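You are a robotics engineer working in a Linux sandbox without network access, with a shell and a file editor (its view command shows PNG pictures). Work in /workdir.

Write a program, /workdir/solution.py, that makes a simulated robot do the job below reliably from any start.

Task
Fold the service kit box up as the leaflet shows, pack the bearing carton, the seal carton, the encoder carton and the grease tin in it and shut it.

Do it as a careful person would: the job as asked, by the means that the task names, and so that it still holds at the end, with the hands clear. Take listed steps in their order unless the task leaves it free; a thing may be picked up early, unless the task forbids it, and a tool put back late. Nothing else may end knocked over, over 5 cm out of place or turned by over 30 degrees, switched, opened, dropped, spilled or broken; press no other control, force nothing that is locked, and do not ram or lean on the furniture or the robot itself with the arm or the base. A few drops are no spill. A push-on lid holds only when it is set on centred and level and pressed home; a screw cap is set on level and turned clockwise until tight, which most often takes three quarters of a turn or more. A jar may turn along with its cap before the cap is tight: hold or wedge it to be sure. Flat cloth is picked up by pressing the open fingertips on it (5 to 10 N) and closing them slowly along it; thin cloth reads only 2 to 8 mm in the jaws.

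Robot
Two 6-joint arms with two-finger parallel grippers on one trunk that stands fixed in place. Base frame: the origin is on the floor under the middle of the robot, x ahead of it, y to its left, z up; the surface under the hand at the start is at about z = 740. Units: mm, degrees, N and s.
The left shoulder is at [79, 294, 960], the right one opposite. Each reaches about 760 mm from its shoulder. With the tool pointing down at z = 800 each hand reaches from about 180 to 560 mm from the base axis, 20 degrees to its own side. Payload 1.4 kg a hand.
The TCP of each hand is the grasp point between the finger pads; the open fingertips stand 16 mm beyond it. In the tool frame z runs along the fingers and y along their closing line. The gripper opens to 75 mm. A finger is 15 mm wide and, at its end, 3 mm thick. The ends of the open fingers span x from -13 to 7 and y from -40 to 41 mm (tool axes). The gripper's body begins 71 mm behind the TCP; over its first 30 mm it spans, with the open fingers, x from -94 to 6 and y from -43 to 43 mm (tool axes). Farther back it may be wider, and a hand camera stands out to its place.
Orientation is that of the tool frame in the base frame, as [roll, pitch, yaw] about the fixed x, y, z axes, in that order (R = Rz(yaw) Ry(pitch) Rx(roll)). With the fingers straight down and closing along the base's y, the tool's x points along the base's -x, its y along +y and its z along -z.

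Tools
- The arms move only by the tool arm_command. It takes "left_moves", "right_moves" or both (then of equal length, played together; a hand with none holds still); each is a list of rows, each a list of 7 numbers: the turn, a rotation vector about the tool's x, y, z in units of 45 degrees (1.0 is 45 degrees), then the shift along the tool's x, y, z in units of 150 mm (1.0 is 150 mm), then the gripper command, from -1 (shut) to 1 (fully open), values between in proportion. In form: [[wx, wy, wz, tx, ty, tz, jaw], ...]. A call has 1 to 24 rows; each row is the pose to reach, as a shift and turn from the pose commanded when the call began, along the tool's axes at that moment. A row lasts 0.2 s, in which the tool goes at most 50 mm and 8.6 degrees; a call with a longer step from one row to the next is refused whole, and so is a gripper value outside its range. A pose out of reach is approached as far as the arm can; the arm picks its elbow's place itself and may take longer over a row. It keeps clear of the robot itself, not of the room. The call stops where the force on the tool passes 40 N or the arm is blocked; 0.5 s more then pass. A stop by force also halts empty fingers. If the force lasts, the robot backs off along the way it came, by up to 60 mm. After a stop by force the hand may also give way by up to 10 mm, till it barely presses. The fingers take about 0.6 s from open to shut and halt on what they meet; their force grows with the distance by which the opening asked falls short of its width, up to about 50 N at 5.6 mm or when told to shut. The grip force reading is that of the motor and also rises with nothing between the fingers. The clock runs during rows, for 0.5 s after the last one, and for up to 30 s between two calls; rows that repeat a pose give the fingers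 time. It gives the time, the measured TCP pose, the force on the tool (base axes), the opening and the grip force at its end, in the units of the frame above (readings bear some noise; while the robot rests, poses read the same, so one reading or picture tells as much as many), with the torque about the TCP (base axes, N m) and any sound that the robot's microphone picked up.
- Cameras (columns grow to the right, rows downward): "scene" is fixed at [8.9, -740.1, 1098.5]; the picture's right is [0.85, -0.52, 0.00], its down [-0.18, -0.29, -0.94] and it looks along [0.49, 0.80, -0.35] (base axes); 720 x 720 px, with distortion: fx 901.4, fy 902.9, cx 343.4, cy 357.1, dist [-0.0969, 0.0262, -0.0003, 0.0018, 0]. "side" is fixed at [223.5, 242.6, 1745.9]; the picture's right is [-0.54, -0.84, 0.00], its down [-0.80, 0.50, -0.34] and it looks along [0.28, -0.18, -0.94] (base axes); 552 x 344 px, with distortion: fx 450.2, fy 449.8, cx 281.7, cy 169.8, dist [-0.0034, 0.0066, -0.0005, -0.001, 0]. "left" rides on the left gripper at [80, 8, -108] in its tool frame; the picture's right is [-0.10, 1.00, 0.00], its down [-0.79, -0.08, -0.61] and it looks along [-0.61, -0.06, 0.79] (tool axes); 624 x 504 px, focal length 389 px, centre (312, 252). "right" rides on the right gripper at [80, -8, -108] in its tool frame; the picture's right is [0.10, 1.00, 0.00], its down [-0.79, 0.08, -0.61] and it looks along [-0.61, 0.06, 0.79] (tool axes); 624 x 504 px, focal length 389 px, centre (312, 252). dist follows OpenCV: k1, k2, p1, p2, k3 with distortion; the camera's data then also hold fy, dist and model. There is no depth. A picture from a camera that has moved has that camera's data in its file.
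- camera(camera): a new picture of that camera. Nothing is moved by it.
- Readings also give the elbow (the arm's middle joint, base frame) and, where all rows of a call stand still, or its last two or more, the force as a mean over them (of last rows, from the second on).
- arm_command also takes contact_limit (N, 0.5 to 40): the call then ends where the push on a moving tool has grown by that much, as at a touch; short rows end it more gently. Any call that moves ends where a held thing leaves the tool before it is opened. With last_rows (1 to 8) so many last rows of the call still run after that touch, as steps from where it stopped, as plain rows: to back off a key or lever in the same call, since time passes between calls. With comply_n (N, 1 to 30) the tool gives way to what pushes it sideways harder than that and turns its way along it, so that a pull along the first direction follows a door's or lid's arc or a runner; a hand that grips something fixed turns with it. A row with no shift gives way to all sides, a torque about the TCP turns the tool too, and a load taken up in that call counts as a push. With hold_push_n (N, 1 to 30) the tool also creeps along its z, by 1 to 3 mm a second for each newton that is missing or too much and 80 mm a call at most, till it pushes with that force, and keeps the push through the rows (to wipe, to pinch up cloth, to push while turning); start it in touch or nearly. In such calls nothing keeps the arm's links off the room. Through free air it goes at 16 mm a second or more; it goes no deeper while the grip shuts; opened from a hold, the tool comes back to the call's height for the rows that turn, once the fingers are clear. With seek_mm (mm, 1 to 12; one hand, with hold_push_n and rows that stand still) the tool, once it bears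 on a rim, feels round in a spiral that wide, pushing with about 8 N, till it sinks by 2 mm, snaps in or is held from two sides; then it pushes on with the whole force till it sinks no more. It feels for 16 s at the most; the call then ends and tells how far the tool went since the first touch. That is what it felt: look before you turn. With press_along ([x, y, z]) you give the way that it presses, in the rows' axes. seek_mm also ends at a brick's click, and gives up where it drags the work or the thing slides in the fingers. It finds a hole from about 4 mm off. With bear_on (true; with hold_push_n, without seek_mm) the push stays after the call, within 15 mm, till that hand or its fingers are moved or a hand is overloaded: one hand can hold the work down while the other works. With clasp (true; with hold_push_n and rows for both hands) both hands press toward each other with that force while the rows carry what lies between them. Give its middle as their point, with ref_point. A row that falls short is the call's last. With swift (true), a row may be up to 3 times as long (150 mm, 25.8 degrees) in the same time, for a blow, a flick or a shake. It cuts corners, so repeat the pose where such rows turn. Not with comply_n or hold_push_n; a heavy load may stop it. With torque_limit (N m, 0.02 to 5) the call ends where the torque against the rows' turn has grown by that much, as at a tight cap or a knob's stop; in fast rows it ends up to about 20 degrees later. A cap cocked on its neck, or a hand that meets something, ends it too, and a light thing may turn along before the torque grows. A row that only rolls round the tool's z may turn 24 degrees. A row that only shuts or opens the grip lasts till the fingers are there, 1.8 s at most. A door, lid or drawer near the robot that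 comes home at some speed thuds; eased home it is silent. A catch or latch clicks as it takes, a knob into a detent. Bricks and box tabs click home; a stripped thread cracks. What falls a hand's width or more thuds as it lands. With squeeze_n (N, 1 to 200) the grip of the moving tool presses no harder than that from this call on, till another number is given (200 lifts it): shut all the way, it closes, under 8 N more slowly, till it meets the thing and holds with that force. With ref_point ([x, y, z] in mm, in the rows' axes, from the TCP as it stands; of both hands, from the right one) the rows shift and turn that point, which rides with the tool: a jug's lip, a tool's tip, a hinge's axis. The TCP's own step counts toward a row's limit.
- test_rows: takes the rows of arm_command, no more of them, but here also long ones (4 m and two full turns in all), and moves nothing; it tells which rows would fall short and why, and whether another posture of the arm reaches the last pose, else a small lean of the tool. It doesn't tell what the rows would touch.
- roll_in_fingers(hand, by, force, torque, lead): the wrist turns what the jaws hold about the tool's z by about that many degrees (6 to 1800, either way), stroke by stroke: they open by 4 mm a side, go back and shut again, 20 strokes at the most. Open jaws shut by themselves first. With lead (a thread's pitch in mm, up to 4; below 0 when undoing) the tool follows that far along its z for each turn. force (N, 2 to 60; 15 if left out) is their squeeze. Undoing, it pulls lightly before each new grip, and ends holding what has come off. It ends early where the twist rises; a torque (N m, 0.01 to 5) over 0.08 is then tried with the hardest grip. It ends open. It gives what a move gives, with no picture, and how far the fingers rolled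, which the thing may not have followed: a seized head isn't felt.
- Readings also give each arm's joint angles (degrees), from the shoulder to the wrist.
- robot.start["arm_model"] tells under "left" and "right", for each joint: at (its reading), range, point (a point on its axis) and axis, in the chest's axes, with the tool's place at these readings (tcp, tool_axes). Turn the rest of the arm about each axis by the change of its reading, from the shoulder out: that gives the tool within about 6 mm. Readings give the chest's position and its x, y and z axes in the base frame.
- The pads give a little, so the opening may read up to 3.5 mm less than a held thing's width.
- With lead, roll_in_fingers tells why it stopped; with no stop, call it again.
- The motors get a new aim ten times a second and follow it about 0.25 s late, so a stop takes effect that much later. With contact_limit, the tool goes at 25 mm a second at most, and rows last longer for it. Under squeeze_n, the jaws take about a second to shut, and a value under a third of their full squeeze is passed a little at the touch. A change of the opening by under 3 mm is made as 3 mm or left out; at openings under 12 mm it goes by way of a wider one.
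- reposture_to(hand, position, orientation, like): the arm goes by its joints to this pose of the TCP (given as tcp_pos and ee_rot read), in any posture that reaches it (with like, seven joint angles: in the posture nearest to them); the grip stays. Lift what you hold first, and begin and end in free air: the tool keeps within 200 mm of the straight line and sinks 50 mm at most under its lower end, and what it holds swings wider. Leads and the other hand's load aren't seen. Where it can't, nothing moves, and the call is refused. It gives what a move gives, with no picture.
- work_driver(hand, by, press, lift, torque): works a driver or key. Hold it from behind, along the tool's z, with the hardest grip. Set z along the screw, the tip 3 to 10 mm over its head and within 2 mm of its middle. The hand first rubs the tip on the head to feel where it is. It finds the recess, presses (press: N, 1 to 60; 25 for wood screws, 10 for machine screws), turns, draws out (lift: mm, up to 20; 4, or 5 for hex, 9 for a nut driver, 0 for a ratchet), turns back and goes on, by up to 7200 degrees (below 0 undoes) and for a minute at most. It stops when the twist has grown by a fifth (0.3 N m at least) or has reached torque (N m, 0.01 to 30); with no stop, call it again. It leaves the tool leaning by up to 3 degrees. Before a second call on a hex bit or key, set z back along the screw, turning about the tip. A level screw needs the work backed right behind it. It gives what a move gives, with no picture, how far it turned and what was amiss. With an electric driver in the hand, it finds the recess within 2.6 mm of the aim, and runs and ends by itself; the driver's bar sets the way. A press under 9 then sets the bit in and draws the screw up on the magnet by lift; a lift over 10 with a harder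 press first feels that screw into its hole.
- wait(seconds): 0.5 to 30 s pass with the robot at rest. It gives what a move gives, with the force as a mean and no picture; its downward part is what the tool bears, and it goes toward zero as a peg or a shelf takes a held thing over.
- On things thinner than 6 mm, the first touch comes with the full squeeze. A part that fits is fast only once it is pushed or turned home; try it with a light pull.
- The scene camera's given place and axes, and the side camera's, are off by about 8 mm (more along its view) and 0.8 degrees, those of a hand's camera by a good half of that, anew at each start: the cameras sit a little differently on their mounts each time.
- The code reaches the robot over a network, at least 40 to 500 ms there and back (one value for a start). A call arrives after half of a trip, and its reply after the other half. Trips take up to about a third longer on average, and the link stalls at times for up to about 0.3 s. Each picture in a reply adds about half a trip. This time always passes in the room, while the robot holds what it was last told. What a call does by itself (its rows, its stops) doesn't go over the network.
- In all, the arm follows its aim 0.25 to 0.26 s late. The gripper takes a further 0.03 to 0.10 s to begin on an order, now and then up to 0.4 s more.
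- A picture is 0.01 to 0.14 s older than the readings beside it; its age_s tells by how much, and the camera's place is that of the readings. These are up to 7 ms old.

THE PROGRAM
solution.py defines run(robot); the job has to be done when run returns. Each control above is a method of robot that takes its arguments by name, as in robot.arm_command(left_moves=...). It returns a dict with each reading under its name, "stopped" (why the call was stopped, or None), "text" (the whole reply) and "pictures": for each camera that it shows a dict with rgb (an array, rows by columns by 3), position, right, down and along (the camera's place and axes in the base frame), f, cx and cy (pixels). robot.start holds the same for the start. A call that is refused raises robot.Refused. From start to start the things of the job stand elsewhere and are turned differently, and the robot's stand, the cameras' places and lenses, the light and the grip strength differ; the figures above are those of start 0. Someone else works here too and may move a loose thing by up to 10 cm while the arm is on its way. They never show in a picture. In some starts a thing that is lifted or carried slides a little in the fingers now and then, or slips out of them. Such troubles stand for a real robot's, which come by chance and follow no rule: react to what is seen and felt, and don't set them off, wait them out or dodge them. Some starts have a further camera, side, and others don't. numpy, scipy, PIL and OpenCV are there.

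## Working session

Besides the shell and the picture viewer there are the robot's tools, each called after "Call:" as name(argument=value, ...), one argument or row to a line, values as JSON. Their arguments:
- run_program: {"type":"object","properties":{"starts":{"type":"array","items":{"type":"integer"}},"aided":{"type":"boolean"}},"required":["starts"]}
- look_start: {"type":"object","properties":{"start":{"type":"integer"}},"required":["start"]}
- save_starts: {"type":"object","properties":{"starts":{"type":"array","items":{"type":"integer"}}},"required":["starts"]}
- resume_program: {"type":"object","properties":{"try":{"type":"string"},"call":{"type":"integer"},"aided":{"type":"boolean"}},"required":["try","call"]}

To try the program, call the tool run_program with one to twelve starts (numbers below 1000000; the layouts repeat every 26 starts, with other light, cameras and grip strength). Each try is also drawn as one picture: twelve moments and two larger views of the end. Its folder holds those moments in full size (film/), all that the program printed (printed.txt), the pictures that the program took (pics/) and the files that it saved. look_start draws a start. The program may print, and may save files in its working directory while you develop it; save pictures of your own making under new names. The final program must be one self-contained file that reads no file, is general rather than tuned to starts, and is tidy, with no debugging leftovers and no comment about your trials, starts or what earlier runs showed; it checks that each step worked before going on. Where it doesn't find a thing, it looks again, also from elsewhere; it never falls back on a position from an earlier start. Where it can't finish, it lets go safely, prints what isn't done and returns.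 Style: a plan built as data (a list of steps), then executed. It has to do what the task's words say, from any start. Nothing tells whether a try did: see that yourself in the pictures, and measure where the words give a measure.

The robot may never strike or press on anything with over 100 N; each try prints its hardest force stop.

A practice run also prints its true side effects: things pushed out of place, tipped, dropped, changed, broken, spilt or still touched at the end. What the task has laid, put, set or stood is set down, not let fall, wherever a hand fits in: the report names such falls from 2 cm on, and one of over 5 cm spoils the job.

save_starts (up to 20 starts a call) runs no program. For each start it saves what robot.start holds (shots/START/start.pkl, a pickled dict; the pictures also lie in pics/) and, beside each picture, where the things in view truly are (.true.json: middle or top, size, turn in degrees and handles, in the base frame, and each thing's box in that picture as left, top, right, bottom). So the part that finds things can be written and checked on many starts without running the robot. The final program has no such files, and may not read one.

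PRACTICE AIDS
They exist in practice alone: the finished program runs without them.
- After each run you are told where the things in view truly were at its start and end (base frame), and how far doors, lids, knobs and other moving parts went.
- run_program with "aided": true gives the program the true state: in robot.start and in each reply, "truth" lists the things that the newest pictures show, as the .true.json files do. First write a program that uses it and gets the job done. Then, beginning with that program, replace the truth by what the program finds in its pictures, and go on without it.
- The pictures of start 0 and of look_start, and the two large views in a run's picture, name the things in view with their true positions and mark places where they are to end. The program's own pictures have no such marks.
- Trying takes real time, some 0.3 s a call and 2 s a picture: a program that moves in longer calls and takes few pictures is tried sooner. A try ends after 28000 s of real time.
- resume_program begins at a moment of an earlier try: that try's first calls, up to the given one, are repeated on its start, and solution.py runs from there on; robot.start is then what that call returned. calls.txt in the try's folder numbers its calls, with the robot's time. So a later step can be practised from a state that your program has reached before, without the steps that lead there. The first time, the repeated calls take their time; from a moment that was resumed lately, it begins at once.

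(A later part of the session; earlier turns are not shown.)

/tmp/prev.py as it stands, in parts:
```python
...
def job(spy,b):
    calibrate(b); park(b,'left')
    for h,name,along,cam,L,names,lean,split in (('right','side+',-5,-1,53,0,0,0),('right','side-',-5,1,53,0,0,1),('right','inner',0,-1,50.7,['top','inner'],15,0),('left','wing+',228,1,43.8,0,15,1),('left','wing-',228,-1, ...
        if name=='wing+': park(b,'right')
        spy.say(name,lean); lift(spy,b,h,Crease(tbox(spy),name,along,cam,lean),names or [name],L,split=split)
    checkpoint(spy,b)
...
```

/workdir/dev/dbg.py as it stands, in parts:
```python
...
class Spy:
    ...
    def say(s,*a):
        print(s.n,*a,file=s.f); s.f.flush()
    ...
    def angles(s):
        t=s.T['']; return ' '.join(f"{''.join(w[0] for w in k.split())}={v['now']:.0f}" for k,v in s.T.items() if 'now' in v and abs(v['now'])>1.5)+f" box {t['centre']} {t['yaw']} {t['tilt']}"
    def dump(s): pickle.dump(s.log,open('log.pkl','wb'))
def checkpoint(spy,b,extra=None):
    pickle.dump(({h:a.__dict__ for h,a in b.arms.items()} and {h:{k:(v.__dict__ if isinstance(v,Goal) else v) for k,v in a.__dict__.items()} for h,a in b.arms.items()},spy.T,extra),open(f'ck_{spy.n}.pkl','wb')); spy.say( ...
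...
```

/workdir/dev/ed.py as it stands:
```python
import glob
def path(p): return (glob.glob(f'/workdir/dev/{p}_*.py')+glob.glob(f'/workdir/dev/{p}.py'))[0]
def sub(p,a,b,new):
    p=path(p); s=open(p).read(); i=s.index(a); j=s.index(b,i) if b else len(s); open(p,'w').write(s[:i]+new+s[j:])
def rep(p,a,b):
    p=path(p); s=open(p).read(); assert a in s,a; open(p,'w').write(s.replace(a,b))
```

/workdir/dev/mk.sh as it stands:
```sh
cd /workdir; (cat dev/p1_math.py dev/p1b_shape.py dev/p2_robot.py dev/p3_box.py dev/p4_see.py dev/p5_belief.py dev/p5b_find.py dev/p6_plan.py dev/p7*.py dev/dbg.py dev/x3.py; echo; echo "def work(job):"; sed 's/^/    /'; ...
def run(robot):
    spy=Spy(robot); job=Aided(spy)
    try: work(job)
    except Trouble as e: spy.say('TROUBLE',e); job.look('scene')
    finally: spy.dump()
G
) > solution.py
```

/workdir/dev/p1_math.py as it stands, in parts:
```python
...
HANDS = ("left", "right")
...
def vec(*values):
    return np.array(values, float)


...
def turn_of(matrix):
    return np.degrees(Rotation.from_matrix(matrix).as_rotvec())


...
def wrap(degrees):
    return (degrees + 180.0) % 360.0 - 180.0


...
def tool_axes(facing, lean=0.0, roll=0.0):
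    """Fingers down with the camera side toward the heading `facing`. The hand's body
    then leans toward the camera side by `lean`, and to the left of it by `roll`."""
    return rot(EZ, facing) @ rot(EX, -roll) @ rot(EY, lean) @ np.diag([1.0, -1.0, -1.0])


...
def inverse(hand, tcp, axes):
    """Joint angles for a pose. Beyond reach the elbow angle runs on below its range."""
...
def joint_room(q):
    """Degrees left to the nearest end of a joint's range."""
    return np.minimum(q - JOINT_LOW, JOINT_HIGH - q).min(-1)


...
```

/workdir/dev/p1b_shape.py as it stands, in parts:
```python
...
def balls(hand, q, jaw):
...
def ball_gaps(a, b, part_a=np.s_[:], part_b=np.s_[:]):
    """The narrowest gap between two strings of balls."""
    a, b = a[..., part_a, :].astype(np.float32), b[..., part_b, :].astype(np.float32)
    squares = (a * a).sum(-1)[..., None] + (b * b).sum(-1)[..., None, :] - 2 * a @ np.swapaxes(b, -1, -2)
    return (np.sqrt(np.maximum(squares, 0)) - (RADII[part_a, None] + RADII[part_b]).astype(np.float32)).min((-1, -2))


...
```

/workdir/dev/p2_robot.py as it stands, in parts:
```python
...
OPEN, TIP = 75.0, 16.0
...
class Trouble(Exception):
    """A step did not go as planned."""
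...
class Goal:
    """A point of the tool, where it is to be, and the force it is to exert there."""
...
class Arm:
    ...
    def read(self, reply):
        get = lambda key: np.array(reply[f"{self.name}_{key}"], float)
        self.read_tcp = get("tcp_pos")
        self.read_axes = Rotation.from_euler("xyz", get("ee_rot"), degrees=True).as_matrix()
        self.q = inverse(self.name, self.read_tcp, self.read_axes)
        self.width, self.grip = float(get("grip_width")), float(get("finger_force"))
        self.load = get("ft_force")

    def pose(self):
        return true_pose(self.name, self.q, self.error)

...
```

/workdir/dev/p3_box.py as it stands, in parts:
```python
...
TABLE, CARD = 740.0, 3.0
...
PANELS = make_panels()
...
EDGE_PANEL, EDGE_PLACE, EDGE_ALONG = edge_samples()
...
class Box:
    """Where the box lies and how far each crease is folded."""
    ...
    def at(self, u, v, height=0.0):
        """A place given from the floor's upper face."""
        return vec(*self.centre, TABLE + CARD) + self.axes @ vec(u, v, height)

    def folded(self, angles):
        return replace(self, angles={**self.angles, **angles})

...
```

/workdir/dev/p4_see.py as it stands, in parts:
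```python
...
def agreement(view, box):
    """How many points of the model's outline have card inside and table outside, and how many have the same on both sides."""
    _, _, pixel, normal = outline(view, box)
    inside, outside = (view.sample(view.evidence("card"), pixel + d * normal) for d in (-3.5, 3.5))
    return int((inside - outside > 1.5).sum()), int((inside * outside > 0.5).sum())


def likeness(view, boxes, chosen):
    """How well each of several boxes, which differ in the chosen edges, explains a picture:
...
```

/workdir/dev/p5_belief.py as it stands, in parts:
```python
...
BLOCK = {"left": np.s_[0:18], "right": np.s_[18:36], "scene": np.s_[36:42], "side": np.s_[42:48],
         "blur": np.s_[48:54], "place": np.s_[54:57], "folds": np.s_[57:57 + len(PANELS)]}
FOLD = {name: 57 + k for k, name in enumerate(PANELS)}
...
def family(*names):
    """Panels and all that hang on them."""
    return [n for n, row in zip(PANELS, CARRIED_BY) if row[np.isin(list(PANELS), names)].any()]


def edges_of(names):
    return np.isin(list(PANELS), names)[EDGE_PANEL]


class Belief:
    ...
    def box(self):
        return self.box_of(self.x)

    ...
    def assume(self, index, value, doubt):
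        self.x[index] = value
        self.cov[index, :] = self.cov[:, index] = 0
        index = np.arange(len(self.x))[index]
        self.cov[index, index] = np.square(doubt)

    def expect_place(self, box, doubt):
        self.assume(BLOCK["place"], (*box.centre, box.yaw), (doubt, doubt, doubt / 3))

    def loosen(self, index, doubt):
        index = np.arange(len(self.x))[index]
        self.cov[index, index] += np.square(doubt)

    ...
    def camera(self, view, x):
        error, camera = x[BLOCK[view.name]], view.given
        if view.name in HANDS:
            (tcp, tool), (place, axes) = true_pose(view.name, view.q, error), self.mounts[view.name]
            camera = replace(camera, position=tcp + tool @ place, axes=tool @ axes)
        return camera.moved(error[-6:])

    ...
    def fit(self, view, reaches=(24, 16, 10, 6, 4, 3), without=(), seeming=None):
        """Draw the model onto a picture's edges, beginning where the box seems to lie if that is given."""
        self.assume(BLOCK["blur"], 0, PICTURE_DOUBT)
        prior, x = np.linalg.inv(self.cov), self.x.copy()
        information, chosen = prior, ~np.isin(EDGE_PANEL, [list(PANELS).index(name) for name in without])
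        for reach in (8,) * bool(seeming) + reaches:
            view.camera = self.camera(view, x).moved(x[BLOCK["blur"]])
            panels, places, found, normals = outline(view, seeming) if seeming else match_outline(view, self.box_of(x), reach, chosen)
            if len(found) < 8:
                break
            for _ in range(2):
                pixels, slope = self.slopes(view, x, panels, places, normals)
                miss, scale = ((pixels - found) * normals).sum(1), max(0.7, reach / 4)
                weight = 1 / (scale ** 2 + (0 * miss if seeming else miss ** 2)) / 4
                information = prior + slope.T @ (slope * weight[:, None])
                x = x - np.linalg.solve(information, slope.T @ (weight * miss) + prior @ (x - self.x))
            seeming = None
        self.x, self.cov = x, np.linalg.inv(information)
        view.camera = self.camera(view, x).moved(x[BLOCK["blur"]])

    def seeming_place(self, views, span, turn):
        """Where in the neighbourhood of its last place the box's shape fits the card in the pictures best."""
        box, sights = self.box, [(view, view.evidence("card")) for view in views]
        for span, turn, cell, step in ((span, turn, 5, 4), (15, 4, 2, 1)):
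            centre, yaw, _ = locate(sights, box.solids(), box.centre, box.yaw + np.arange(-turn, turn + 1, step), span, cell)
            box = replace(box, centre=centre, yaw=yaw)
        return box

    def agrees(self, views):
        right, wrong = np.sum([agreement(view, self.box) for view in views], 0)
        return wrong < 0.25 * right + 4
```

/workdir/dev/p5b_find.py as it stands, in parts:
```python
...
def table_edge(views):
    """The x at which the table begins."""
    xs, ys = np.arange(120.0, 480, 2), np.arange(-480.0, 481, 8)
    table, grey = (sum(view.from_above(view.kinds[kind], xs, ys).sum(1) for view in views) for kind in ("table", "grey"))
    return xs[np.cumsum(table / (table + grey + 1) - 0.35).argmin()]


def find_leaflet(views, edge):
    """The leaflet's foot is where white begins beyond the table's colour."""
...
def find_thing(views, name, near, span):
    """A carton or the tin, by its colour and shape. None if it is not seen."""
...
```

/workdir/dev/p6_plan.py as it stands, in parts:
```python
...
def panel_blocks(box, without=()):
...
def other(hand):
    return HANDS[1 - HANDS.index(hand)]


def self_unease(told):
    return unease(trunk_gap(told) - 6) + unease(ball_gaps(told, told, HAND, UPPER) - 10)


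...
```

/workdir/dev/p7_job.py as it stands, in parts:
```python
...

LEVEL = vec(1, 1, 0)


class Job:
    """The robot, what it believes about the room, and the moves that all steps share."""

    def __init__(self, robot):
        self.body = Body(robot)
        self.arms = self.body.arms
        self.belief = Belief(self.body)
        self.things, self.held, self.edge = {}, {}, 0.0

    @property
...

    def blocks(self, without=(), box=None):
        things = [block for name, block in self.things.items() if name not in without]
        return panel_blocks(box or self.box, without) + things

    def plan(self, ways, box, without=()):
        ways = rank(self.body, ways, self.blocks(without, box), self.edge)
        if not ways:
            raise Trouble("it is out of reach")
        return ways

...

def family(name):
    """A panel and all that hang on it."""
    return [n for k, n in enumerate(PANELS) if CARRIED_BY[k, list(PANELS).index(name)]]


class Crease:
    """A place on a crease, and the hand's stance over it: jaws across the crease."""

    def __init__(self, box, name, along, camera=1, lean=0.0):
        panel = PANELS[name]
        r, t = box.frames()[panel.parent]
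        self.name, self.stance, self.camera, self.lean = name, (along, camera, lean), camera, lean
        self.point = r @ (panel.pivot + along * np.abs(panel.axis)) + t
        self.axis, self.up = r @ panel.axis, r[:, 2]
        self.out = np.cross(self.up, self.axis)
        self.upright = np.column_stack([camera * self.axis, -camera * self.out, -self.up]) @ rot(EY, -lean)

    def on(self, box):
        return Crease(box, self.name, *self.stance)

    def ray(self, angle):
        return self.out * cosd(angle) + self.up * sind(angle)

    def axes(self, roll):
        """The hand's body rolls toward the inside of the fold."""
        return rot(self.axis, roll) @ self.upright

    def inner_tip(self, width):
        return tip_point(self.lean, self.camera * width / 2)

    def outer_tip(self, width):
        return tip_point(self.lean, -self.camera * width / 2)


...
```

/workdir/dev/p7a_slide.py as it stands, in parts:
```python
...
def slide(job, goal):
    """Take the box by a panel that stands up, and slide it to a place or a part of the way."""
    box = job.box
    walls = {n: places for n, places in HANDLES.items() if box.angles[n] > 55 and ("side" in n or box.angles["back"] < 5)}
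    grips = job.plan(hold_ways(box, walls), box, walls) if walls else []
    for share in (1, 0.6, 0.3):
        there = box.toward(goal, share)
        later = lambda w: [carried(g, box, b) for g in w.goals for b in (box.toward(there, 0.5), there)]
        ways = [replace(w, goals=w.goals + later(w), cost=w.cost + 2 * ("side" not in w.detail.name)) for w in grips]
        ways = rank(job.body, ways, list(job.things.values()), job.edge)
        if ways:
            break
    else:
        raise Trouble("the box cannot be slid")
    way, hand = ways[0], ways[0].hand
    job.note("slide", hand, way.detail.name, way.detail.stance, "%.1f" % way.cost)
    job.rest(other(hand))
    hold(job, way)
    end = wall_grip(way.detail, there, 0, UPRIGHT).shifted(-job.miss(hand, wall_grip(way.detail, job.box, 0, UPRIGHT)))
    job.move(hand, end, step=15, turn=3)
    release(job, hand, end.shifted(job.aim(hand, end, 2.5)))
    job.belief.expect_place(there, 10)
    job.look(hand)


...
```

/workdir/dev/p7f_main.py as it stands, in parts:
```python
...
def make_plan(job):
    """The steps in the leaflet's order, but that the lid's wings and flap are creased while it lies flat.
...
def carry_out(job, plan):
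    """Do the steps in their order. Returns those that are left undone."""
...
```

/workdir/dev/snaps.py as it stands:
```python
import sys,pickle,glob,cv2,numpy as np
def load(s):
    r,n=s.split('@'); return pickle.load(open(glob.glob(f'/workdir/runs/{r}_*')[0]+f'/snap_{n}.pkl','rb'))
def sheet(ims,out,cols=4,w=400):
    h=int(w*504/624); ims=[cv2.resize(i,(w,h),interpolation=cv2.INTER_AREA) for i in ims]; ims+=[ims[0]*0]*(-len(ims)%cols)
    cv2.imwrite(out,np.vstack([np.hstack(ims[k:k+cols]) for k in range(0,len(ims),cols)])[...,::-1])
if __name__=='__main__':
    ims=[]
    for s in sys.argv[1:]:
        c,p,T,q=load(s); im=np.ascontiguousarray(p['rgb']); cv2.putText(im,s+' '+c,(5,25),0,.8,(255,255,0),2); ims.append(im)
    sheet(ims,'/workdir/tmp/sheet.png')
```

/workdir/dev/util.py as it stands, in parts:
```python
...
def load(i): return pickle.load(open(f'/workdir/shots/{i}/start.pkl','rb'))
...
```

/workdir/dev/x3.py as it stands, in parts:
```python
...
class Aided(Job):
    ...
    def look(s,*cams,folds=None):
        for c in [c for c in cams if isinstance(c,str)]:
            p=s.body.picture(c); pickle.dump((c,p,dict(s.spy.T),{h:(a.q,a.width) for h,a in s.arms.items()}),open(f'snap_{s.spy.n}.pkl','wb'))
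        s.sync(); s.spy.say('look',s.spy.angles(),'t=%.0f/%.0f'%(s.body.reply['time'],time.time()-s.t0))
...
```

```bash
cd /workdir/dev; python3 - <<'EOF'
from ed import *
sub('p7','def family(name):','class Crease','')
rep('p5','information, chosen = prior, ~np.isin(EDGE_PANEL, [list(PANELS).index(name) for name in without])','information, chosen = prior, ~edges_of(without)')
sub('p5','    def agrees(self','','''    def refresh(self, views):
        for view in views:
            view.camera = self.camera(view, self.x)
        for hand, arm in self.body.arms.items():
            arm.error = self.x[BLOCK[hand]][:12].copy()

    def misfit(self, views):
        """The share of the model's outline that the pictures speak against."""
        right, wrong = np.sum([agreement(view, self.box) for view in views], 0)
        return wrong / (right + wrong + 15)

    def search(self, views, places, span, turn):
        """Find the box anew around one of several places. Returns the misfit."""
        x, cov, results = self.x, self.cov, []
        for place in places:
            self.x, self.cov = x.copy(), cov.copy()
            self.expect_place(place, 25)
            self.refresh(views)
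            self.expect_place(self.seeming_place(views, span, turn), 25)
            for view in views:
                self.refresh([view])
                self.fit(view, (16, 10, 6, 4, 3), seeming=self.seeming_place([view], 60, 8))
            self.refresh(views)
            results.append((self.misfit(views), self.x, self.cov))
        misfit, self.x, self.cov = min(results, key=lambda result: result[0])
        self.refresh(views)
        return misfit

    def scan(self, views, folds):
        """Try each crease's angles through its range, and take those that explain the pictures best."""
        trials = list(product(*(np.arange(low, high + 1.0, 2.5 * len(folds)) for low, high in folds.values())))
        boxes = [self.box.folded(dict(zip(folds, trial))) for trial in trials]
        best = trials[np.argmax(sum(likeness(view, boxes, edges_of(family(*folds))) for view in views))]
        self.assume([FOLD[name] for name in folds], best, 2.0 * len(folds))

    def follow(self, views, folds, moved):
        """Bring the belief up to date with new pictures. Returns the misfit."""
        self.loosen(BLOCK["place"], (moved, moved, moved / 3))
        self.loosen(BLOCK["folds"], 0.5 * (self.x[BLOCK["folds"]] > 5))
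        if folds:
            for view in views:
                self.fit(view, without=family(*folds))
            self.refresh(views)
            self.scan(views, folds)
        for view in views:
            self.fit(view, (8, 5, 3) if folds else (24, 16, 10, 6, 4, 3))
        self.refresh(views)
        return self.misfit(views)
''')
sub('p7','    def blocks(self','    def plan(self','''    def look(self, *cameras, folds=None, moved=2.0):
        """See where the box is, which may have moved a little, and how far the creases named in `folds` are folded."""
        belief, folds = self.belief, folds or {}
        views = [belief.view(name) for name in dict.fromkeys(cameras + ("scene",) * bool(folds))]
        before = belief.x.copy(), belief.cov.copy()
        if belief.follow(views, folds, moved) > LOST:
            views += [belief.view(name) for name in self.fixed if name not in [view.name for view in views]]
            belief.x[:BLOCK["folds"].start], belief.cov = before[0][:BLOCK["folds"].start], before[1].copy()
            belief.search(views, [self.box], 140, 40)
            if belief.follow(views, folds, 5) > LOST:
                belief.x, belief.cov = before
                belief.refresh(views)
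                raise Trouble("the box does not look as it should")
        return views

    def survey(self):
        """Find the blank, learn from it how far the arms and cameras are off, and find what else is on the table."""
        belief = self.belief
        views = [belief.view(name, picture) for name, picture in self.body.robot.start["pictures"].items()]
        belief.search(views, [Box(vec(430, 0), yaw) for yaw in (0, 180)], 260, 88)
        for place, facing, lean, roll in SURVEY:
            self.follow({hand: [Goal(vec(*place) * (1, s, 1), tool_axes(s * facing, lean, s * roll), OPEN, np.zeros(3))]
                         for hand, s in zip(HANDS, (1, -1))}, step=45, turn=8)
            for hand in HANDS:
                views.append(belief.view(hand))
                belief.fit(views[-1], (40, 24, 16, 10, 6, 4, 3))
        belief.refresh(views)
        self.edge = table_edge(views)
        self.things["leaflet"] = find_leaflet(views, self.edge)
        for name in SIZES:
            self.things[name] = find_thing(views, name, vec(480, 0, TABLE), 640)
        return views

    def blocks(self, without=(), box=None):
        things = [block for name, block in self.things.items() if name not in without]
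        return panel_blocks(box or self.box, without) + things

''')
rep('p7','LEVEL = vec(1, 1, 0)\n','''LEVEL = vec(1, 1, 0)
LOST = 0.25  # the misfit above which the box is searched for
# Where the left hand looks round from: its place, its camera's side, its lean and its roll. The right hand mirrors it.
SURVEY = (((390, 150, 990), 180, 20, 0), ((330, 280, 990), 235, 15, 0), ((330, 240, 900), 120, 5, -15), ((370, 150, 930), 165, -25, 15))
''')
rep('p7','''        self.things, self.held, self.edge = {}, {}, 0.0
''','''        self.fixed = [name for name in robot.start["pictures"] if name not in HANDS]
        self.things, self.held, self.edge = {}, {}, 0.0
''')
EOF
cd ..; ls runs/090_start17/pics | head -8; cat runs/090_start17/pics/$(ls runs/090_start17/pics | head -1) | head -c 600; df -h /workdir | tail -1; du -sh runs
cat > tmp/t2.py <<'EOF'
import sys,glob; sys.path.insert(0,'/workdir/dev')
for f in ['p1_math','p1b_shape','p2_robot','p3_box','p4_see','p5_belief','p5b_find','p6_plan','p7_job']: exec(open(f'/workdir/dev/{f}.py').read())
from util import *
np.set_printoptions(precision=1,suppress=True,linewidth=170)
for place,facing,lean,roll in SURVEY:
    B=[]
    for h,s in zip(HANDS,(1,-1)):
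        q=inverse(h,vec(*place)*(1,s,1),tool_axes(s*facing,lean,s*roll)); B.append(balls(h,q,75.))
    print(q,joint_room(q).round(),self_unease(B[1]).round(2),ball_gaps(*B).round(),B[0][:,0].max().round())
print([(np.round(load(i)['left_tcp_pos']).tolist(),np.round(load(i)['right_tcp_pos']).tolist()) for i in range(0,26,2)])
EOF
python3 tmp/t2.py
```

```text
648_left.json
648_left.png
651_left.json
651_left.png
661_left.json
661_left.png
668_left.json
668_left.png
{"position": [390.2, 75.8, 926.8], "right": [0.9862, 0.1647, 0.0176], "down": [0.0775, -0.5529, 0.8297], "along": [0.1463, -0.8168, -0.558], "f": 389.1, "cx": 312.0, "cy": 252.0, "age_s": 0.034}/dev/vda        252G  3.2G   78G   4% /
1.5G	runs
[25.5 11.7 89.1 61.   8.5 24.1] 27.0 0.0 169.0 455.0
[  4.3  -2.5 103.6  71.1  12.9  58.5] 17.0 0.0 330.0 408.0
[ 11.1  17.3 103.8  67.  -13.6 -49.2] 21.0 0.0 292.0 453.0
[ 27.4  57.4  41.6 108.9   7.9  17.7] -21.0 0.42 46.0 524.0
[([378.0, 192.0, 952.0], [357.0, -169.0, 951.0]), ([307.0, 126.0, 993.0], [306.0, -130.0, 1002.0]), ([323.0, 228.0, 991.0], [270.0, -48.0, 952.0]), ([320.0, 97.0, 952.0], [323.0, -228.0, 1014.0]), ([319.0, 95.0, 952.0], [312.0, -242.0, 1015.0]), ([225.0, 505.0, 973.0], [270.0, -42.0, 1001.0]), ([342.0, 291.0, 952.0], [265.0, -63.0, 972.0]), ([303.0, 137.0, 999.0], [352.0, -177.0, 950.0]), ([262.0, 81.0, 1011.0], [356.0, -173.0, 951.0]), ([364.0, 213.0, 951.0], [312.0, -120.0, 951.0]), ([269.0, 49.0, 984.0], [320.0, -231.0, 951.0]), ([325.0, 81.0, 951.0], [347.0, -186.0, 950.0]), ([333.0, 215.0, 952.0], [267.0, -70.0, 1013.0])]
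```

```bash
cd /workdir/dev; python3 - <<'EOF'
from ed import *
rep('p7','((370, 150, 930), 165, -25, 15))','((400, 130, 880), 190, 12, -25))')
rep('p7a','''    job.belief.expect_place(there, 10)
    job.look(hand)''','''    job.belief.expect_place(there, 10)
    job.look(hand, "scene")''')
sub('dbg','def checkpoint','','')
EOF
cat > x3.py <<'EOF'


TRUE={'side-':'left side','side+':'right side','front ear-':'left front ear','front ear+':'right front ear','back ear-':'left back ear','back ear+':'right back ear','front':'front wall','top':'wall top','inner':'inner wall','back':'back wall','lid':'lid','wing-':'left lid wing','wing+':'right lid wing','flap':'lid flap'}
SHORT={n:''.join(w[0] for w in n.split())+(n[-1] if n[-1] in '+-' else n[1]) for n in TRUE}
import time,copy
HELP=False
def defl(a): return '%.0fmm %.0f°'%(np.linalg.norm(a.commanded[0]-a.read_tcp),np.linalg.norm(turn_of(a.commanded[1].T@a.read_axes)))
def plain(v):
    if isinstance(v,(Goal,Block)): return ('$',type(v).__name__,dict(v.__dict__))
    return {k:plain(x) for k,x in v.items()} if isinstance(v,dict) else copy.deepcopy(v)
def unplain(v):
    if isinstance(v,tuple) and len(v)==3 and isinstance(v[0],str) and v[0]=='$': return globals()[v[1]](**v[2])
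    return {k:unplain(x) for k,x in v.items()} if isinstance(v,dict) else copy.deepcopy(v)
def state(j): return plain({'arms':{h:a.__dict__ for h,a in j.arms.items()},'belief':{k:v for k,v in j.belief.__dict__.items() if k!='body'},'job':{k:v for k,v in j.__dict__.items() if k not in('body','arms','belief','spy','t0','plan_')}})
def set_state(j,d):
    d=unplain(d); j.__dict__.update(d['job']); j.belief.__dict__.update(d['belief'])
    for h,a in j.arms.items(): a.__dict__.update(d['arms'][h])
class Aided(Job):
    def __init__(s,spy):
        if not {'left','right'}<=set(spy.start.get('pictures') or {}): spy.start=pickle.load(open('/workdir/shots/17/start.pkl','rb'))
        super().__init__(spy); s.spy=spy; s.t0=time.time()
    def compare(s):
        T=s.spy.T; b=s.box
        if '' not in T: return 'box %.0f,%.0f,%.1f '%(*b.centre,b.yaw)+' '.join('%s=%.0f'%(SHORT[n],b.angles[n]) for n in TRUE if b.angles[n]>1.5)
        t=T['']; out='box %.0f,%.0f,%.0f d(%.0f,%.0f,%.1f) '%(*b.centre,b.yaw,*(b.centre-t['centre'][:2]),wrap(2*(b.yaw-t['yaw']))/2)
        for n in TRUE:
            v=T.get(TRUE[n],{'now':0})['now']
            if max(v,b.angles[n])>1.5: out+='%s=%.0f%s '%(SHORT[n],v,'(%+.0f)'%(b.angles[n]-v) if abs(b.angles[n]-v)>2.5 else '')
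        return out
    def survey(s):
        views=super().survey(); T=s.spy.T
        s.spy.say('survey',s.compare(),'edge',s.edge,[agreement(v,s.box) for v in views],[(n[0],None if b is None else (b.centre-T[n]['centre'] if n in T else b.centre)[:2].round().tolist()) for n,b in s.things.items()],{h:a.error.round(1).tolist() for h,a in s.arms.items()},'t=%.0f/%.0f'%(s.body.reply['time'],time.time()-s.t0)); s.ck()
    def look(s,*cams,**kw):
        d,n,t=state(s),s.spy.n,time.process_time(); tips={h:(a.at()-s.box.at(0,0))@s.box.axes for h,a in s.arms.items()}; views=None
        try:
            views=super().look(*cams,**kw); return views
        finally:
            pickle.dump((d,cams,kw,dict(s.spy.T),s.spy.n),open(f'look_{n}.pkl','wb'))
            jump=[((s.arms[h].at()-s.box.at(0,0))@s.box.axes-tips[h]).round().astype(int).tolist() for h in cams if h in HANDS]
            s.spy.say('look',''.join(c[0] for c in cams),','.join(SHORT[n] for n in kw.get('folds') or {}),jump,'LOST' if views is None else [agreement(v,s.box) for v in views],s.compare(),'t=%.0f/%.0f/%.1f'%(s.body.reply['time'],time.time()-s.t0,time.process_time()-t))
            if HELP and '' in s.spy.T:
                for n in TRUE:
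                    v=s.spy.T.get(TRUE[n],{'now':0})['now']
                    if abs(v-s.box.angles[n])>6: s.belief.assume([FOLD[n]],v,1.0); s.spy.say('HELPED',n)
    def note(s,tag,*a):
        if len(a)==2 and isinstance(a[1],Crease):
            h,c=a; m=s.arms[h]; o=s.arms[other(h)]; R=m.pose()[1]; f=lambda off:'(%.0f,%.0f)'%((m.at(off)-c.point)@c.out,(m.at(off)-c.point)@c.up)
            s.spy.say('  ',tag,'out',f(c.outer_tip(m.width)),'in',f(c.inner_tip(m.width)),'ph%.0f'%math.degrees(math.atan2(R[:,2]@c.out,-R[:,2]@c.up)),'w%.0f S%.0f'%(m.width,m.grip),m.load.round().astype(int).tolist(),defl(m),'|',o.load.round().astype(int).tolist(),s.spy.angles())
        else: s.spy.say(tag,*a)
    def ck(s): pickle.dump((state(s),s.spy.T),open(f'ck_{s.spy.n}.pkl','wb')); s.spy.say('CHECKPOINT',s.spy.n)
    def back(s,run,n):
        d,s.spy.T=pickle.load(open(glob.glob(f'/workdir/runs/{run}*')[0]+f'/ck_{n}.pkl','rb')); set_state(s,d); s.spy.n=n
def from_step(job,name,count=99):
    global ATTEMPTS, effort
    ATTEMPTS=1; keep=effort; effort=lambda *a:(0,None); plan=make_plan(job); effort=keep
    job.spy.say('LEFT',[str(s) for s in carry_out(job,plan[[str(s) for s in plan].index(name):][:count])])
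EOF
python3 - <<'EOF'
from ed import *
rep('dbg',"""        t=s.T['']; return ' '.join""","""        if '' not in s.T: return ''
        t=s.T['']; return ' '.join""")
rep('dbg',"""+f" box {t['centre']} {t['yaw']} {t['tilt']}\"""","""+" @%.0f,%.0f,%.0f"%(*t['centre'][:2],t['yaw'])""")
rep('mk','' if False else 'x','x') if False else None
EOF
sed -i "s/except Trouble as e: spy.say('TROUBLE',e); job.look('scene')/except Trouble as e: spy.say('TROUBLE',e)/" mk.sh
cd ..; python3 tmp/t2.py | head -4; echo "job.survey()" | bash dev/mk.sh; python3 -c "import solution"; tail -5 dev/dbg.py
```

```text
[25.5 11.7 89.1 61.   8.5 24.1] 27.0 0.0 169.0 455.0
[  4.3  -2.5 103.6  71.1  12.9  58.5] 17.0 0.0 330.0 408.0
[ 11.1  17.3 103.8  67.  -13.6 -49.2] 21.0 0.0 292.0 453.0
[ 16.1  16.2 113.2  27.9 -16.2  32.1] 60.0 0.0 175.0 476.0
        t=s.T['']; return vec(t['centre'][0],t['centre'][1],743),t['yaw']
    def angles(s):
        if '' not in s.T: return ''
        t=s.T['']; return ' '.join(f"{''.join(w[0] for w in k.split())}={v['now']:.0f}" for k,v in s.T.items() if 'now' in v and abs(v['now'])>1.5)+" @%.0f,%.0f,%.0f"%(*t['centre'][:2],t['yaw'])
    def dump(s): pickle.dump(s.log,open('log.pkl','wb'))
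```

Call:
run_program(
  starts=[3,9,13,21],
  aided=true,
)

```text
start 3: the program ran to its end; ended at 23 s after 12 calls; force stops 0; side effects: none; picture: runs/091_start3/film.png
truly, at the start (base frame, mm): service kit box middle [396.0, -126.0, 741.0], turned -21.0 degrees; bearing carton middle [249.0, -349.0, 748.0], turned 89.0 degrees; service kit box inside top [397.0, -125.0, 743.0], turned -21.0 degrees; seal carton middle [406.0, -490.0, 748.0], turned 38.0 degrees; encoder carton middle [607.0, 362.0, 749.0], turned 141.0 degrees; grease tin middle [323.0, 404.0, 749.0], turned -61.0 degrees; service kit box front wall middle [357.0, -227.0, 741.0], turned to -0.0 degrees (shut 90.0, open 0.0); service kit box wall top middle [346.0, -255.0, 741.0], turned to -0.0 degrees (shut 90.0, open 0.0); service kit box inner wall middle [335.0, -282.0, 741.0], turned to -0.0 degrees (shut 90.0, open 0.0); service kit box right front ear middle [467.0, -270.0, 741.0], turned to -0.0 degrees (shut 90.0, open 0.0); service kit box left front ear middle [247.0, -183.0, 741.0], turned to -0.0 degrees (shut 90.0, open 0.0); service kit box left back ear middle [325.0, 17.0, 741.0], turned to 0.0 degrees (shut 90.0, open 0.0); service kit box right side middle [506.0, -169.0, 741.0], turned to 0.0 degrees (shut 90.0, open 0.0); service kit box left side middle [286.0, -83.0, 741.0], turned to 0.0 degrees (shut 90.0, open 0.0); service kit box left lid wing middle [374.0, 113.0, 741.0], turned to 0.0 degrees (shut 90.0, open 0.0); service kit box back wall middle [436.0, -26.0, 741.0], turned to -0.0 degrees (shut 90.0, open 0.0)
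truly, at the end (base frame, mm): service kit box middle [396.0, -126.0, 741.0], turned -21.0 degrees; bearing carton middle [249.0, -349.0, 748.0], turned 89.0 degrees; service kit box inside top [397.0, -125.0, 743.0], turned -21.0 degrees; seal carton middle [406.0, -490.0, 748.0], turned 38.0 degrees; encoder carton middle [607.0, 362.0, 749.0], turned 141.0 degrees; grease tin middle [323.0, 404.0, 749.0], turned -61.0 degrees; service kit box left lid wing middle [374.0, 113.0, 741.0], turned to 0.0 degrees (shut 90.0, open 0.0); service kit box front wall middle [357.0, -227.0, 741.0], turned to -0.0 degrees (shut 90.0, open 0.0); service kit box lid middle [473.0, 70.0, 741.0], turned to 0.0 degrees (shut 90.0, open 0.0); service kit box back wall middle [436.0, -26.0, 741.0], turned to -0.0 degrees (shut 90.0, open 0.0); service kit box right side middle [506.0, -169.0, 741.0], turned to 0.0 degrees (shut 90.0, open 0.0); service kit box left side middle [286.0, -83.0, 741.0], turned to 0.0 degrees (shut 90.0, open 0.0); service kit box lid flap middle [509.0, 162.0, 741.0], turned to 0.0 degrees (shut 90.0, open 0.0); service kit box left back ear middle [325.0, 17.0, 741.0], turned to 0.0 degrees (shut 90.0, open 0.0); service kit box wall top middle [346.0, -255.0, 741.0], turned to -0.0 degrees (shut 90.0, open 0.0); service kit box right front ear middle [467.0, -270.0, 741.0], turned to -0.0 degrees (shut 90.0, open 0.0)
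truly, parts that move: service kit box front wall turns from 90 (shut) to 0 (open) degrees: -0 at the start, -0 to -0 on the way, -0 at the end; service kit box wall top turns from 90 (shut) to 0 (open) degrees: -0 at the start, -0 to -0 on the way, -0 at the end; service kit box inner wall turns from 90 (shut) to 0 (open) degrees: -0 at the start, -0 to -0 on the way, -0 at the end; service kit box right front ear turns from 90 (shut) to 0 (open) degrees: -0 at the start, -0 to -0 on the way, -0 at the end; service kit box left front ear turns from 90 (shut) to 0 (open) degrees: -0 at the start, -0 to -0 on the way, -0 at the end; service kit box left back ear turns from 90 (shut) to 0 (open) degrees: 0 at the start, 0 to 0 on the way, 0 at the end; service kit box right side turns from 90 (shut) to 0 (open) degrees: 0 at the start, 0 to 0 on the way, 0 at the end; service kit box left side turns from 90 (shut) to 0 (open) degrees: 0 at the start, 0 to 0 on the way, 0 at the end

start 9: the program ran to its end; ended at 24 s after 12 calls; force stops 0; side effects: none; picture: runs/091_start9/film.png
truly, at the start (base frame, mm): service kit box middle [335.0, 64.0, 741.0], turned -9.0 degrees; bearing carton middle [356.0, -274.0, 748.0], turned 72.0 degrees; service kit box inside top [335.0, 65.0, 743.0], turned -9.0 degrees; seal carton middle [432.0, -197.0, 748.0], turned 49.0 degrees; encoder carton middle [557.0, 419.0, 749.0], turned -131.0 degrees; grease tin middle [493.0, 567.0, 749.0], turned 145.0 degrees; service kit box front wall middle [318.0, -43.0, 741.0], turned to -0.0 degrees (shut 90.0, open 0.0); service kit box wall top middle [313.0, -73.0, 741.0], turned to -0.0 degrees (shut 90.0, open 0.0); service kit box left front ear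 middle [201.0, -24.0, 741.0], turned to -0.0 degrees (shut 90.0, open 0.0); service kit box inner wall middle [309.0, -102.0, 741.0], turned to -0.0 degrees (shut 90.0, open 0.0); service kit box left side middle [218.0, 82.0, 741.0], turned to -0.0 degrees (shut 90.0, open 0.0); service kit box lid middle [368.0, 272.0, 741.0], turned to 0.0 degrees (shut 90.0, open 0.0); service kit box right front ear middle [435.0, -61.0, 741.0], turned to -0.0 degrees (shut 90.0, open 0.0); service kit box left lid wing middle [262.0, 293.0, 741.0], turned to 0.0 degrees (shut 90.0, open 0.0); service kit box back wall middle [352.0, 171.0, 741.0], turned to -0.0 degrees (shut 90.0, open 0.0); service kit box left back ear middle [235.0, 188.0, 741.0], turned to 0.0 degrees (shut 90.0, open 0.0)
truly, at the end (base frame, mm): service kit box middle [335.0, 64.0, 741.0], turned -9.0 degrees; bearing carton middle [356.0, -274.0, 748.0], turned 72.0 degrees; service kit box inside top [335.0, 65.0, 743.0], turned -9.0 degrees; seal carton middle [432.0, -197.0, 748.0], turned 49.0 degrees; encoder carton middle [557.0, 419.0, 749.0], turned -131.0 degrees; grease tin middle [493.0, 567.0, 749.0], turned 145.0 degrees; service kit box back wall middle [352.0, 171.0, 741.0], turned to -0.0 degrees (shut 90.0, open 0.0); service kit box right back ear middle [468.0, 151.0, 741.0], turned to 0.0 degrees (shut 90.0, open 0.0); service kit box right front ear middle [435.0, -61.0, 741.0], turned to -0.0 degrees (shut 90.0, open 0.0); service kit box right side middle [452.0, 45.0, 741.0], turned to 0.0 degrees (shut 90.0, open 0.0); service kit box inner wall middle [309.0, -102.0, 741.0], turned to -0.0 degrees (shut 90.0, open 0.0); service kit box wall top middle [313.0, -73.0, 741.0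], turned to -0.0 degrees (shut 90.0, open 0.0); service kit box front wall middle [318.0, -43.0, 741.0], turned to -0.0 degrees (shut 90.0, open 0.0); service kit box lid middle [368.0, 272.0, 741.0], turned to 0.0 degrees (shut 90.0, open 0.0); service kit box right lid wing middle [475.0, 259.0, 741.0], turned to 0.0 degrees (shut 90.0, open 0.0); service kit box left back ear middle [235.0, 188.0, 741.0], turned to 0.0 degrees (shut 90.0, open 0.0)
truly, parts that move: service kit box front wall turns from 90 (shut) to 0 (open) degrees: -0 at the start, -0 to -0 on the way, -0 at the end; service kit box wall top turns from 90 (shut) to 0 (open) degrees: -0 at the start, -0 to -0 on the way, -0 at the end; service kit box left front ear turns from 90 (shut) to 0 (open) degrees: -0 at the start, -0 to -0 on the way, -0 at the end; service kit box inner wall turns from 90 (shut) to 0 (open) degrees: -0 at the start, -0 to -0 on the way, -0 at the end; service kit box left side turns from 90 (shut) to 0 (open) degrees: -0 at the start, -0 to -0 on the way, -0 at the end; service kit box lid turns from 90 (shut) to 0 (open) degrees: 0 at the start, 0 to 0 on the way, 0 at the end; service kit box right front ear turns from 90 (shut) to 0 (open) degrees: -0 at the start, -0 to -0 on the way, -0 at the end; service kit box left lid wing turns from 90 (shut) to 0 (open) degrees: 0 at the start, 0 to 0 on the way, 0 at the end

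start 13: the program ran to its end; ended at 24 s after 12 calls; force stops 0; side effects: none; picture: runs/091_start13/film.png
truly, at the start (base frame, mm): service kit box middle [534.0, 48.0, 741.0], turned 25.0 degrees; bearing carton middle [588.0, -228.0, 748.0], turned -158.0 degrees; service kit box inside top [533.0, 50.0, 743.0], turned 25.0 degrees; seal carton middle [730.0, -265.0, 748.0], turned -167.0 degrees; encoder carton middle [463.0, 500.0, 749.0], turned -108.0 degrees; grease tin middle [372.0, 420.0, 749.0], turned -127.0 degrees; service kit box left lid wing middle [347.0, 199.0, 741.0], turned to 0.0 degrees (shut 90.0, open 0.0); service kit box left back ear middle [382.0, 97.0, 741.0], turned to 0.0 degrees (shut 90.0, open 0.0); service kit box lid middle [446.0, 241.0, 741.0], turned to 0.0 degrees (shut 90.0, open 0.0); service kit box lid flap middle [405.0, 330.0, 741.0], turned to 0.0 degrees (shut 90.0, open 0.0); service kit box back wall middle [489.0, 147.0, 741.0], turned to -0.0 degrees (shut 90.0, open 0.0); service kit box left side middle [426.0, -1.0, 741.0], turned to 0.0 degrees (shut 90.0, open 0.0); service kit box right lid wing middle [542.0, 288.0, 741.0], turned to 0.0 degrees (shut 90.0, open 0.0); service kit box right back ear middle [596.0, 195.0, 741.0], turned to 0.0 degrees (shut 90.0, open 0.0); service kit box right side middle [641.0, 97.0, 741.0], turned to 0.0 degrees (shut 90.0, open 0.0); service kit box left front ear middle [471.0, -99.0, 741.0], turned to -0.0 degrees (shut 90.0, open 0.0)
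truly, at the end (base frame, mm): service kit box middle [534.0, 48.0, 741.0], turned 25.0 degrees; bearing carton middle [588.0, -228.0, 748.0], turned -158.0 degrees; service kit box inside top [533.0, 50.0, 743.0], turned 25.0 degrees; seal carton middle [730.0, -265.0, 748.0], turned -167.0 degrees; encoder carton middle [463.0, 500.0, 749.0], turned -108.0 degrees; grease tin middle [372.0, 420.0, 749.0], turned -127.0 degrees; service kit box left back ear middle [382.0, 97.0, 741.0], turned to 0.0 degrees (shut 90.0, open 0.0); service kit box left front ear middle [471.0, -99.0, 741.0], turned to -0.0 degrees (shut 90.0, open 0.0); service kit box left lid wing middle [347.0, 199.0, 741.0], turned to 0.0 degrees (shut 90.0, open 0.0); service kit box back wall middle [489.0, 147.0, 741.0], turned to -0.0 degrees (shut 90.0, open 0.0); service kit box lid middle [446.0, 241.0, 741.0], turned to 0.0 degrees (shut 90.0, open 0.0); service kit box left side middle [426.0, -1.0, 741.0], turned to 0.0 degrees (shut 90.0, open 0.0); service kit box front wall middle [579.0, -50.0, 741.0], turned to -0.0 degrees (shut 90.0, open 0.0); service kit box wall top middle [591.0, -77.0, 741.0], turned to -0.0 degrees (shut 90.0, open 0.0); service kit box lid flap middle [405.0, 330.0, 741.0], turned to 0.0 degrees (shut 90.0, open 0.0); service kit box inner wall middle [603.0, -104.0, 741.0], turned to -0.0 degrees (shut 90.0, open 0.0)
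truly, parts that move: service kit box left lid wing turns from 90 (shut) to 0 (open) degrees: 0 at the start, 0 to 0 on the way, 0 at the end; service kit box left back ear turns from 90 (shut) to 0 (open) degrees: 0 at the start, 0 to 0 on the way, 0 at the end; service kit box lid turns from 90 (shut) to 0 (open) degrees: 0 at the start, 0 to 0 on the way, 0 at the end; service kit box lid flap turns from 90 (shut) to 0 (open) degrees: 0 at the start, 0 to 0 on the way, 0 at the end; service kit box back wall turns from 90 (shut) to 0 (open) degrees: -0 at the start, -0 to -0 on the way, -0 at the end; service kit box left side turns from 90 (shut) to 0 (open) degrees: 0 at the start, 0 to 0 on the way, 0 at the end; service kit box right lid wing turns from 90 (shut) to 0 (open) degrees: 0 at the start, 0 to 0 on the way, 0 at the end; service kit box right back ear turns from 90 (shut) to 0 (open) degrees: 0 at the start, 0 to 0 on the way, 0 at the end

start 21: the program ran to its end; ended at 28 s after 12 calls; force stops 0; side effects: none; picture: runs/091_start21/film.png
truly, at the start (base frame, mm): service kit box middle [488.0, -151.0, 741.0], turned -8.0 degrees; bearing carton middle [508.0, -480.0, 748.0], turned -150.0 degrees; service kit box inside top [489.0, -149.0, 743.0], turned -8.0 degrees; seal carton middle [431.0, -436.0, 748.0], turned 121.0 degrees; encoder carton middle [716.0, 341.0, 749.0], turned -3.0 degrees; grease tin middle [418.0, 253.0, 749.0], turned 5.0 degrees; service kit box left back ear middle [386.0, -28.0, 741.0], turned to 0.0 degrees (shut 90.0, open 0.0); service kit box left lid wing middle [412.0, 76.0, 741.0], turned to 0.0 degrees (shut 90.0, open 0.0); service kit box left side middle [371.0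, -135.0, 741.0], turned to -0.0 degrees (shut 90.0, open 0.0); service kit box left front ear middle [357.0, -241.0, 741.0], turned to -0.0 degrees (shut 90.0, open 0.0); service kit box back wall middle [503.0, -44.0, 741.0], turned to -0.0 degrees (shut 90.0, open 0.0); service kit box lid middle [518.0, 58.0, 741.0], turned to 0.0 degrees (shut 90.0, open 0.0); service kit box front wall middle [473.0, -258.0, 741.0], turned to -0.0 degrees (shut 90.0, open 0.0); service kit box wall top middle [469.0, -288.0, 741.0], turned to -0.0 degrees (shut 90.0, open 0.0); service kit box inner wall middle [465.0, -317.0, 741.0], turned to -0.0 degrees (shut 90.0, open 0.0); service kit box lid flap middle [531.0, 156.0, 741.0], turned to 0.0 degrees (shut 90.0, open 0.0)
truly, at the end (base frame, mm): service kit box middle [488.0, -151.0, 741.0], turned -8.0 degrees; bearing carton middle [508.0, -480.0, 748.0], turned -150.0 degrees; service kit box inside top [489.0, -149.0, 743.0], turned -8.0 degrees; seal carton middle [431.0, -436.0, 748.0], turned 121.0 degrees; encoder carton middle [716.0, 341.0, 749.0], turned -3.0 degrees; grease tin middle [418.0, 253.0, 749.0], turned 5.0 degrees; service kit box left side middle [371.0, -135.0, 741.0], turned to -0.0 degrees (shut 90.0, open 0.0); service kit box left lid wing middle [412.0, 76.0, 741.0], turned to 0.0 degrees (shut 90.0, open 0.0); service kit box left back ear middle [386.0, -28.0, 741.0], turned to 0.0 degrees (shut 90.0, open 0.0); service kit box left front ear middle [357.0, -241.0, 741.0], turned to -0.0 degrees (shut 90.0, open 0.0); service kit box lid flap middle [531.0, 156.0, 741.0], turned to 0.0 degrees (shut 90.0, open 0.0); service kit box lid middle [518.0, 58.0, 741.0], turned to 0.0 degrees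 (shut 90.0, open 0.0); service kit box back wall middle [503.0, -44.0, 741.0], turned to -0.0 degrees (shut 90.0, open 0.0); service kit box front wall middle [473.0, -258.0, 741.0], turned to -0.0 degrees (shut 90.0, open 0.0); service kit box wall top middle [469.0, -288.0, 741.0], turned to -0.0 degrees (shut 90.0, open 0.0); service kit box inner wall middle [465.0, -317.0, 741.0], turned to -0.0 degrees (shut 90.0, open 0.0)
truly, parts that move: service kit box left back ear turns from 90 (shut) to 0 (open) degrees: 0 at the start, 0 to 0 on the way, 0 at the end; service kit box left lid wing turns from 90 (shut) to 0 (open) degrees: 0 at the start, 0 to 0 on the way, 0 at the end; service kit box left side turns from 90 (shut) to 0 (open) degrees: -0 at the start, -0 to -0 on the way, -0 at the end; service kit box left front ear turns from 90 (shut) to 0 (open) degrees: -0 at the start, -0 to -0 on the way, -0 at the end; service kit box back wall turns from 90 (shut) to 0 (open) degrees: -0 at the start, -0 to -0 on the way, -0 at the end; service kit box lid turns from 90 (shut) to 0 (open) degrees: 0 at the start, 0 to 0 on the way, 0 at the end; service kit box front wall turns from 90 (shut) to 0 (open) degrees: -0 at the start, -0 to -0 on the way, -0 at the end; service kit box wall top turns from 90 (shut) to 0 (open) degrees: -0 at the start, -0 to -0 on the way, -0 at the end
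```

```bash
cd /workdir; cat runs/091_start*/trace.txt | grep survey
cat > tmp/sv.py <<'EOF'
import sys,glob; sys.path.insert(0,'dev')
from snaps import *
ims=[cv2.imread(f)[...,::-1] for r in ('091_start13','091_start9') for f in sorted(glob.glob(f'runs/{r}/pics/*.png'))][:16]
print([f[-14:] for f in sorted(glob.glob(f'runs/091_start13/pics/*.png'))])
sheet(ims,'tmp/sheet.png',4,330)
EOF
python3 tmp/sv.py
```

```text
12 survey box 523,48,25 d(-11,-0,-0.2)  edge 290.0 [(0, 184), (23, 0), (279, 8), (458, 0), (206, 2), (150, 2), (95, 1), (0, 0), (177, 4), (115, 0), (180, 1), (173, 0)] [('l', [826.0, 133.0]), ('e', [-16.0, -4.0]), ('g', [-14.0, -2.0]), ('s', [-8.0, 1.0]), ('b', [-10.0, -3.0])] {'left': [0.8, -1.2, 1.4, -0.3, 3.1, -3.1, -2.5, 6.5, -3.5, 0.2, -1.2, -0.0], 'right': [-1.3, -0.1, 0.6, 3.0, -3.5, 3.1, 5.1, -8.2, -4.1, -0.7, -0.6, 0.1]} t=24/41
12 survey box 482,-145,-8 d(-6,6,0.4)  edge 342.0 [(274, 0), (218, 8), (131, 1), (471, 0), (109, 0), (128, 1), (1, 20), (94, 0), (155, 1), (130, 1), (170, 0), (146, 0)] [('l', [869.0, -67.0]), ('e', [-10.0, 8.0]), ('g', [-11.0, 6.0]), ('s', [-5.0, 6.0]), ('b', [-5.0, 7.0])] {'left': [0.8, 0.2, 0.8, 2.4, 0.5, -1.7, 9.3, 1.2, -0.4, -0.3, -1.5, -0.1], 'right': [0.0, -0.3, 0.2, -2.0, -2.0, -0.5, -7.3, -0.6, -1.4, -0.6, -0.8, -0.1]} t=27/41
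12 survey box 398,-127,-22 d(2,-1,-0.8)  edge 206.0 [(315, 0), (131, 1), (203, 4), (0, 105), (75, 20), (137, 0), (21, 1), (76, 0), (154, 1), (182, 0), (132, 0), (129, 0)] [('l', [756.0, 10.0]), ('e', [5.0, -1.0]), ('g', [4.0, -6.0]), ('s', [1.0, 0.0]), ('b', None)] {'left': [-0.6, -0.9, 0.9, -4.3, -1.2, 4.5, -4.5, -4.8, -1.4, -0.3, -0.8, 0.1], 'right': [0.2, 0.3, -0.3, 3.0, 1.0, -2.3, 12.6, 0.9, -3.2, -0.3, -0.4, 0.3]} t=22/42
12 survey box 325,60,-9 d(-10,-4,-0.1)  edge 190.0 [(405, 0), (128, 0), (75, 30), (271, 0), (110, 1), (4, 2), (87, 1), (0, 0), (103, 8), (249, 3), (97, 2), (89, 0)] [('l', [735.0, 111.0]), ('e', [-15.0, -4.0]), ('g', [-18.0, -12.0]), ('s', [-9.0, -2.0]), ('b', None)] {'left': [-0.5, -0.6, 0.7, -0.2, 0.1, 3.8, -5.0, 0.5, -1.2, 0.1, -0.3, 0.0], 'right': [-0.3, 0.5, -0.2, 4.1, -0.6, -1.0, 6.8, -2.8, -2.6, 0.2, -0.4, 0.2]} t=23/40
['s/000_left.png', '/000_right.png', '/000_scene.png', 's/000_side.png', 's/003_left.png', '/004_right.png', 's/006_left.png', '/007_right.png', 's/010_left.png', '/011_right.png', 's/013_left.png', '/014_right.png']
```

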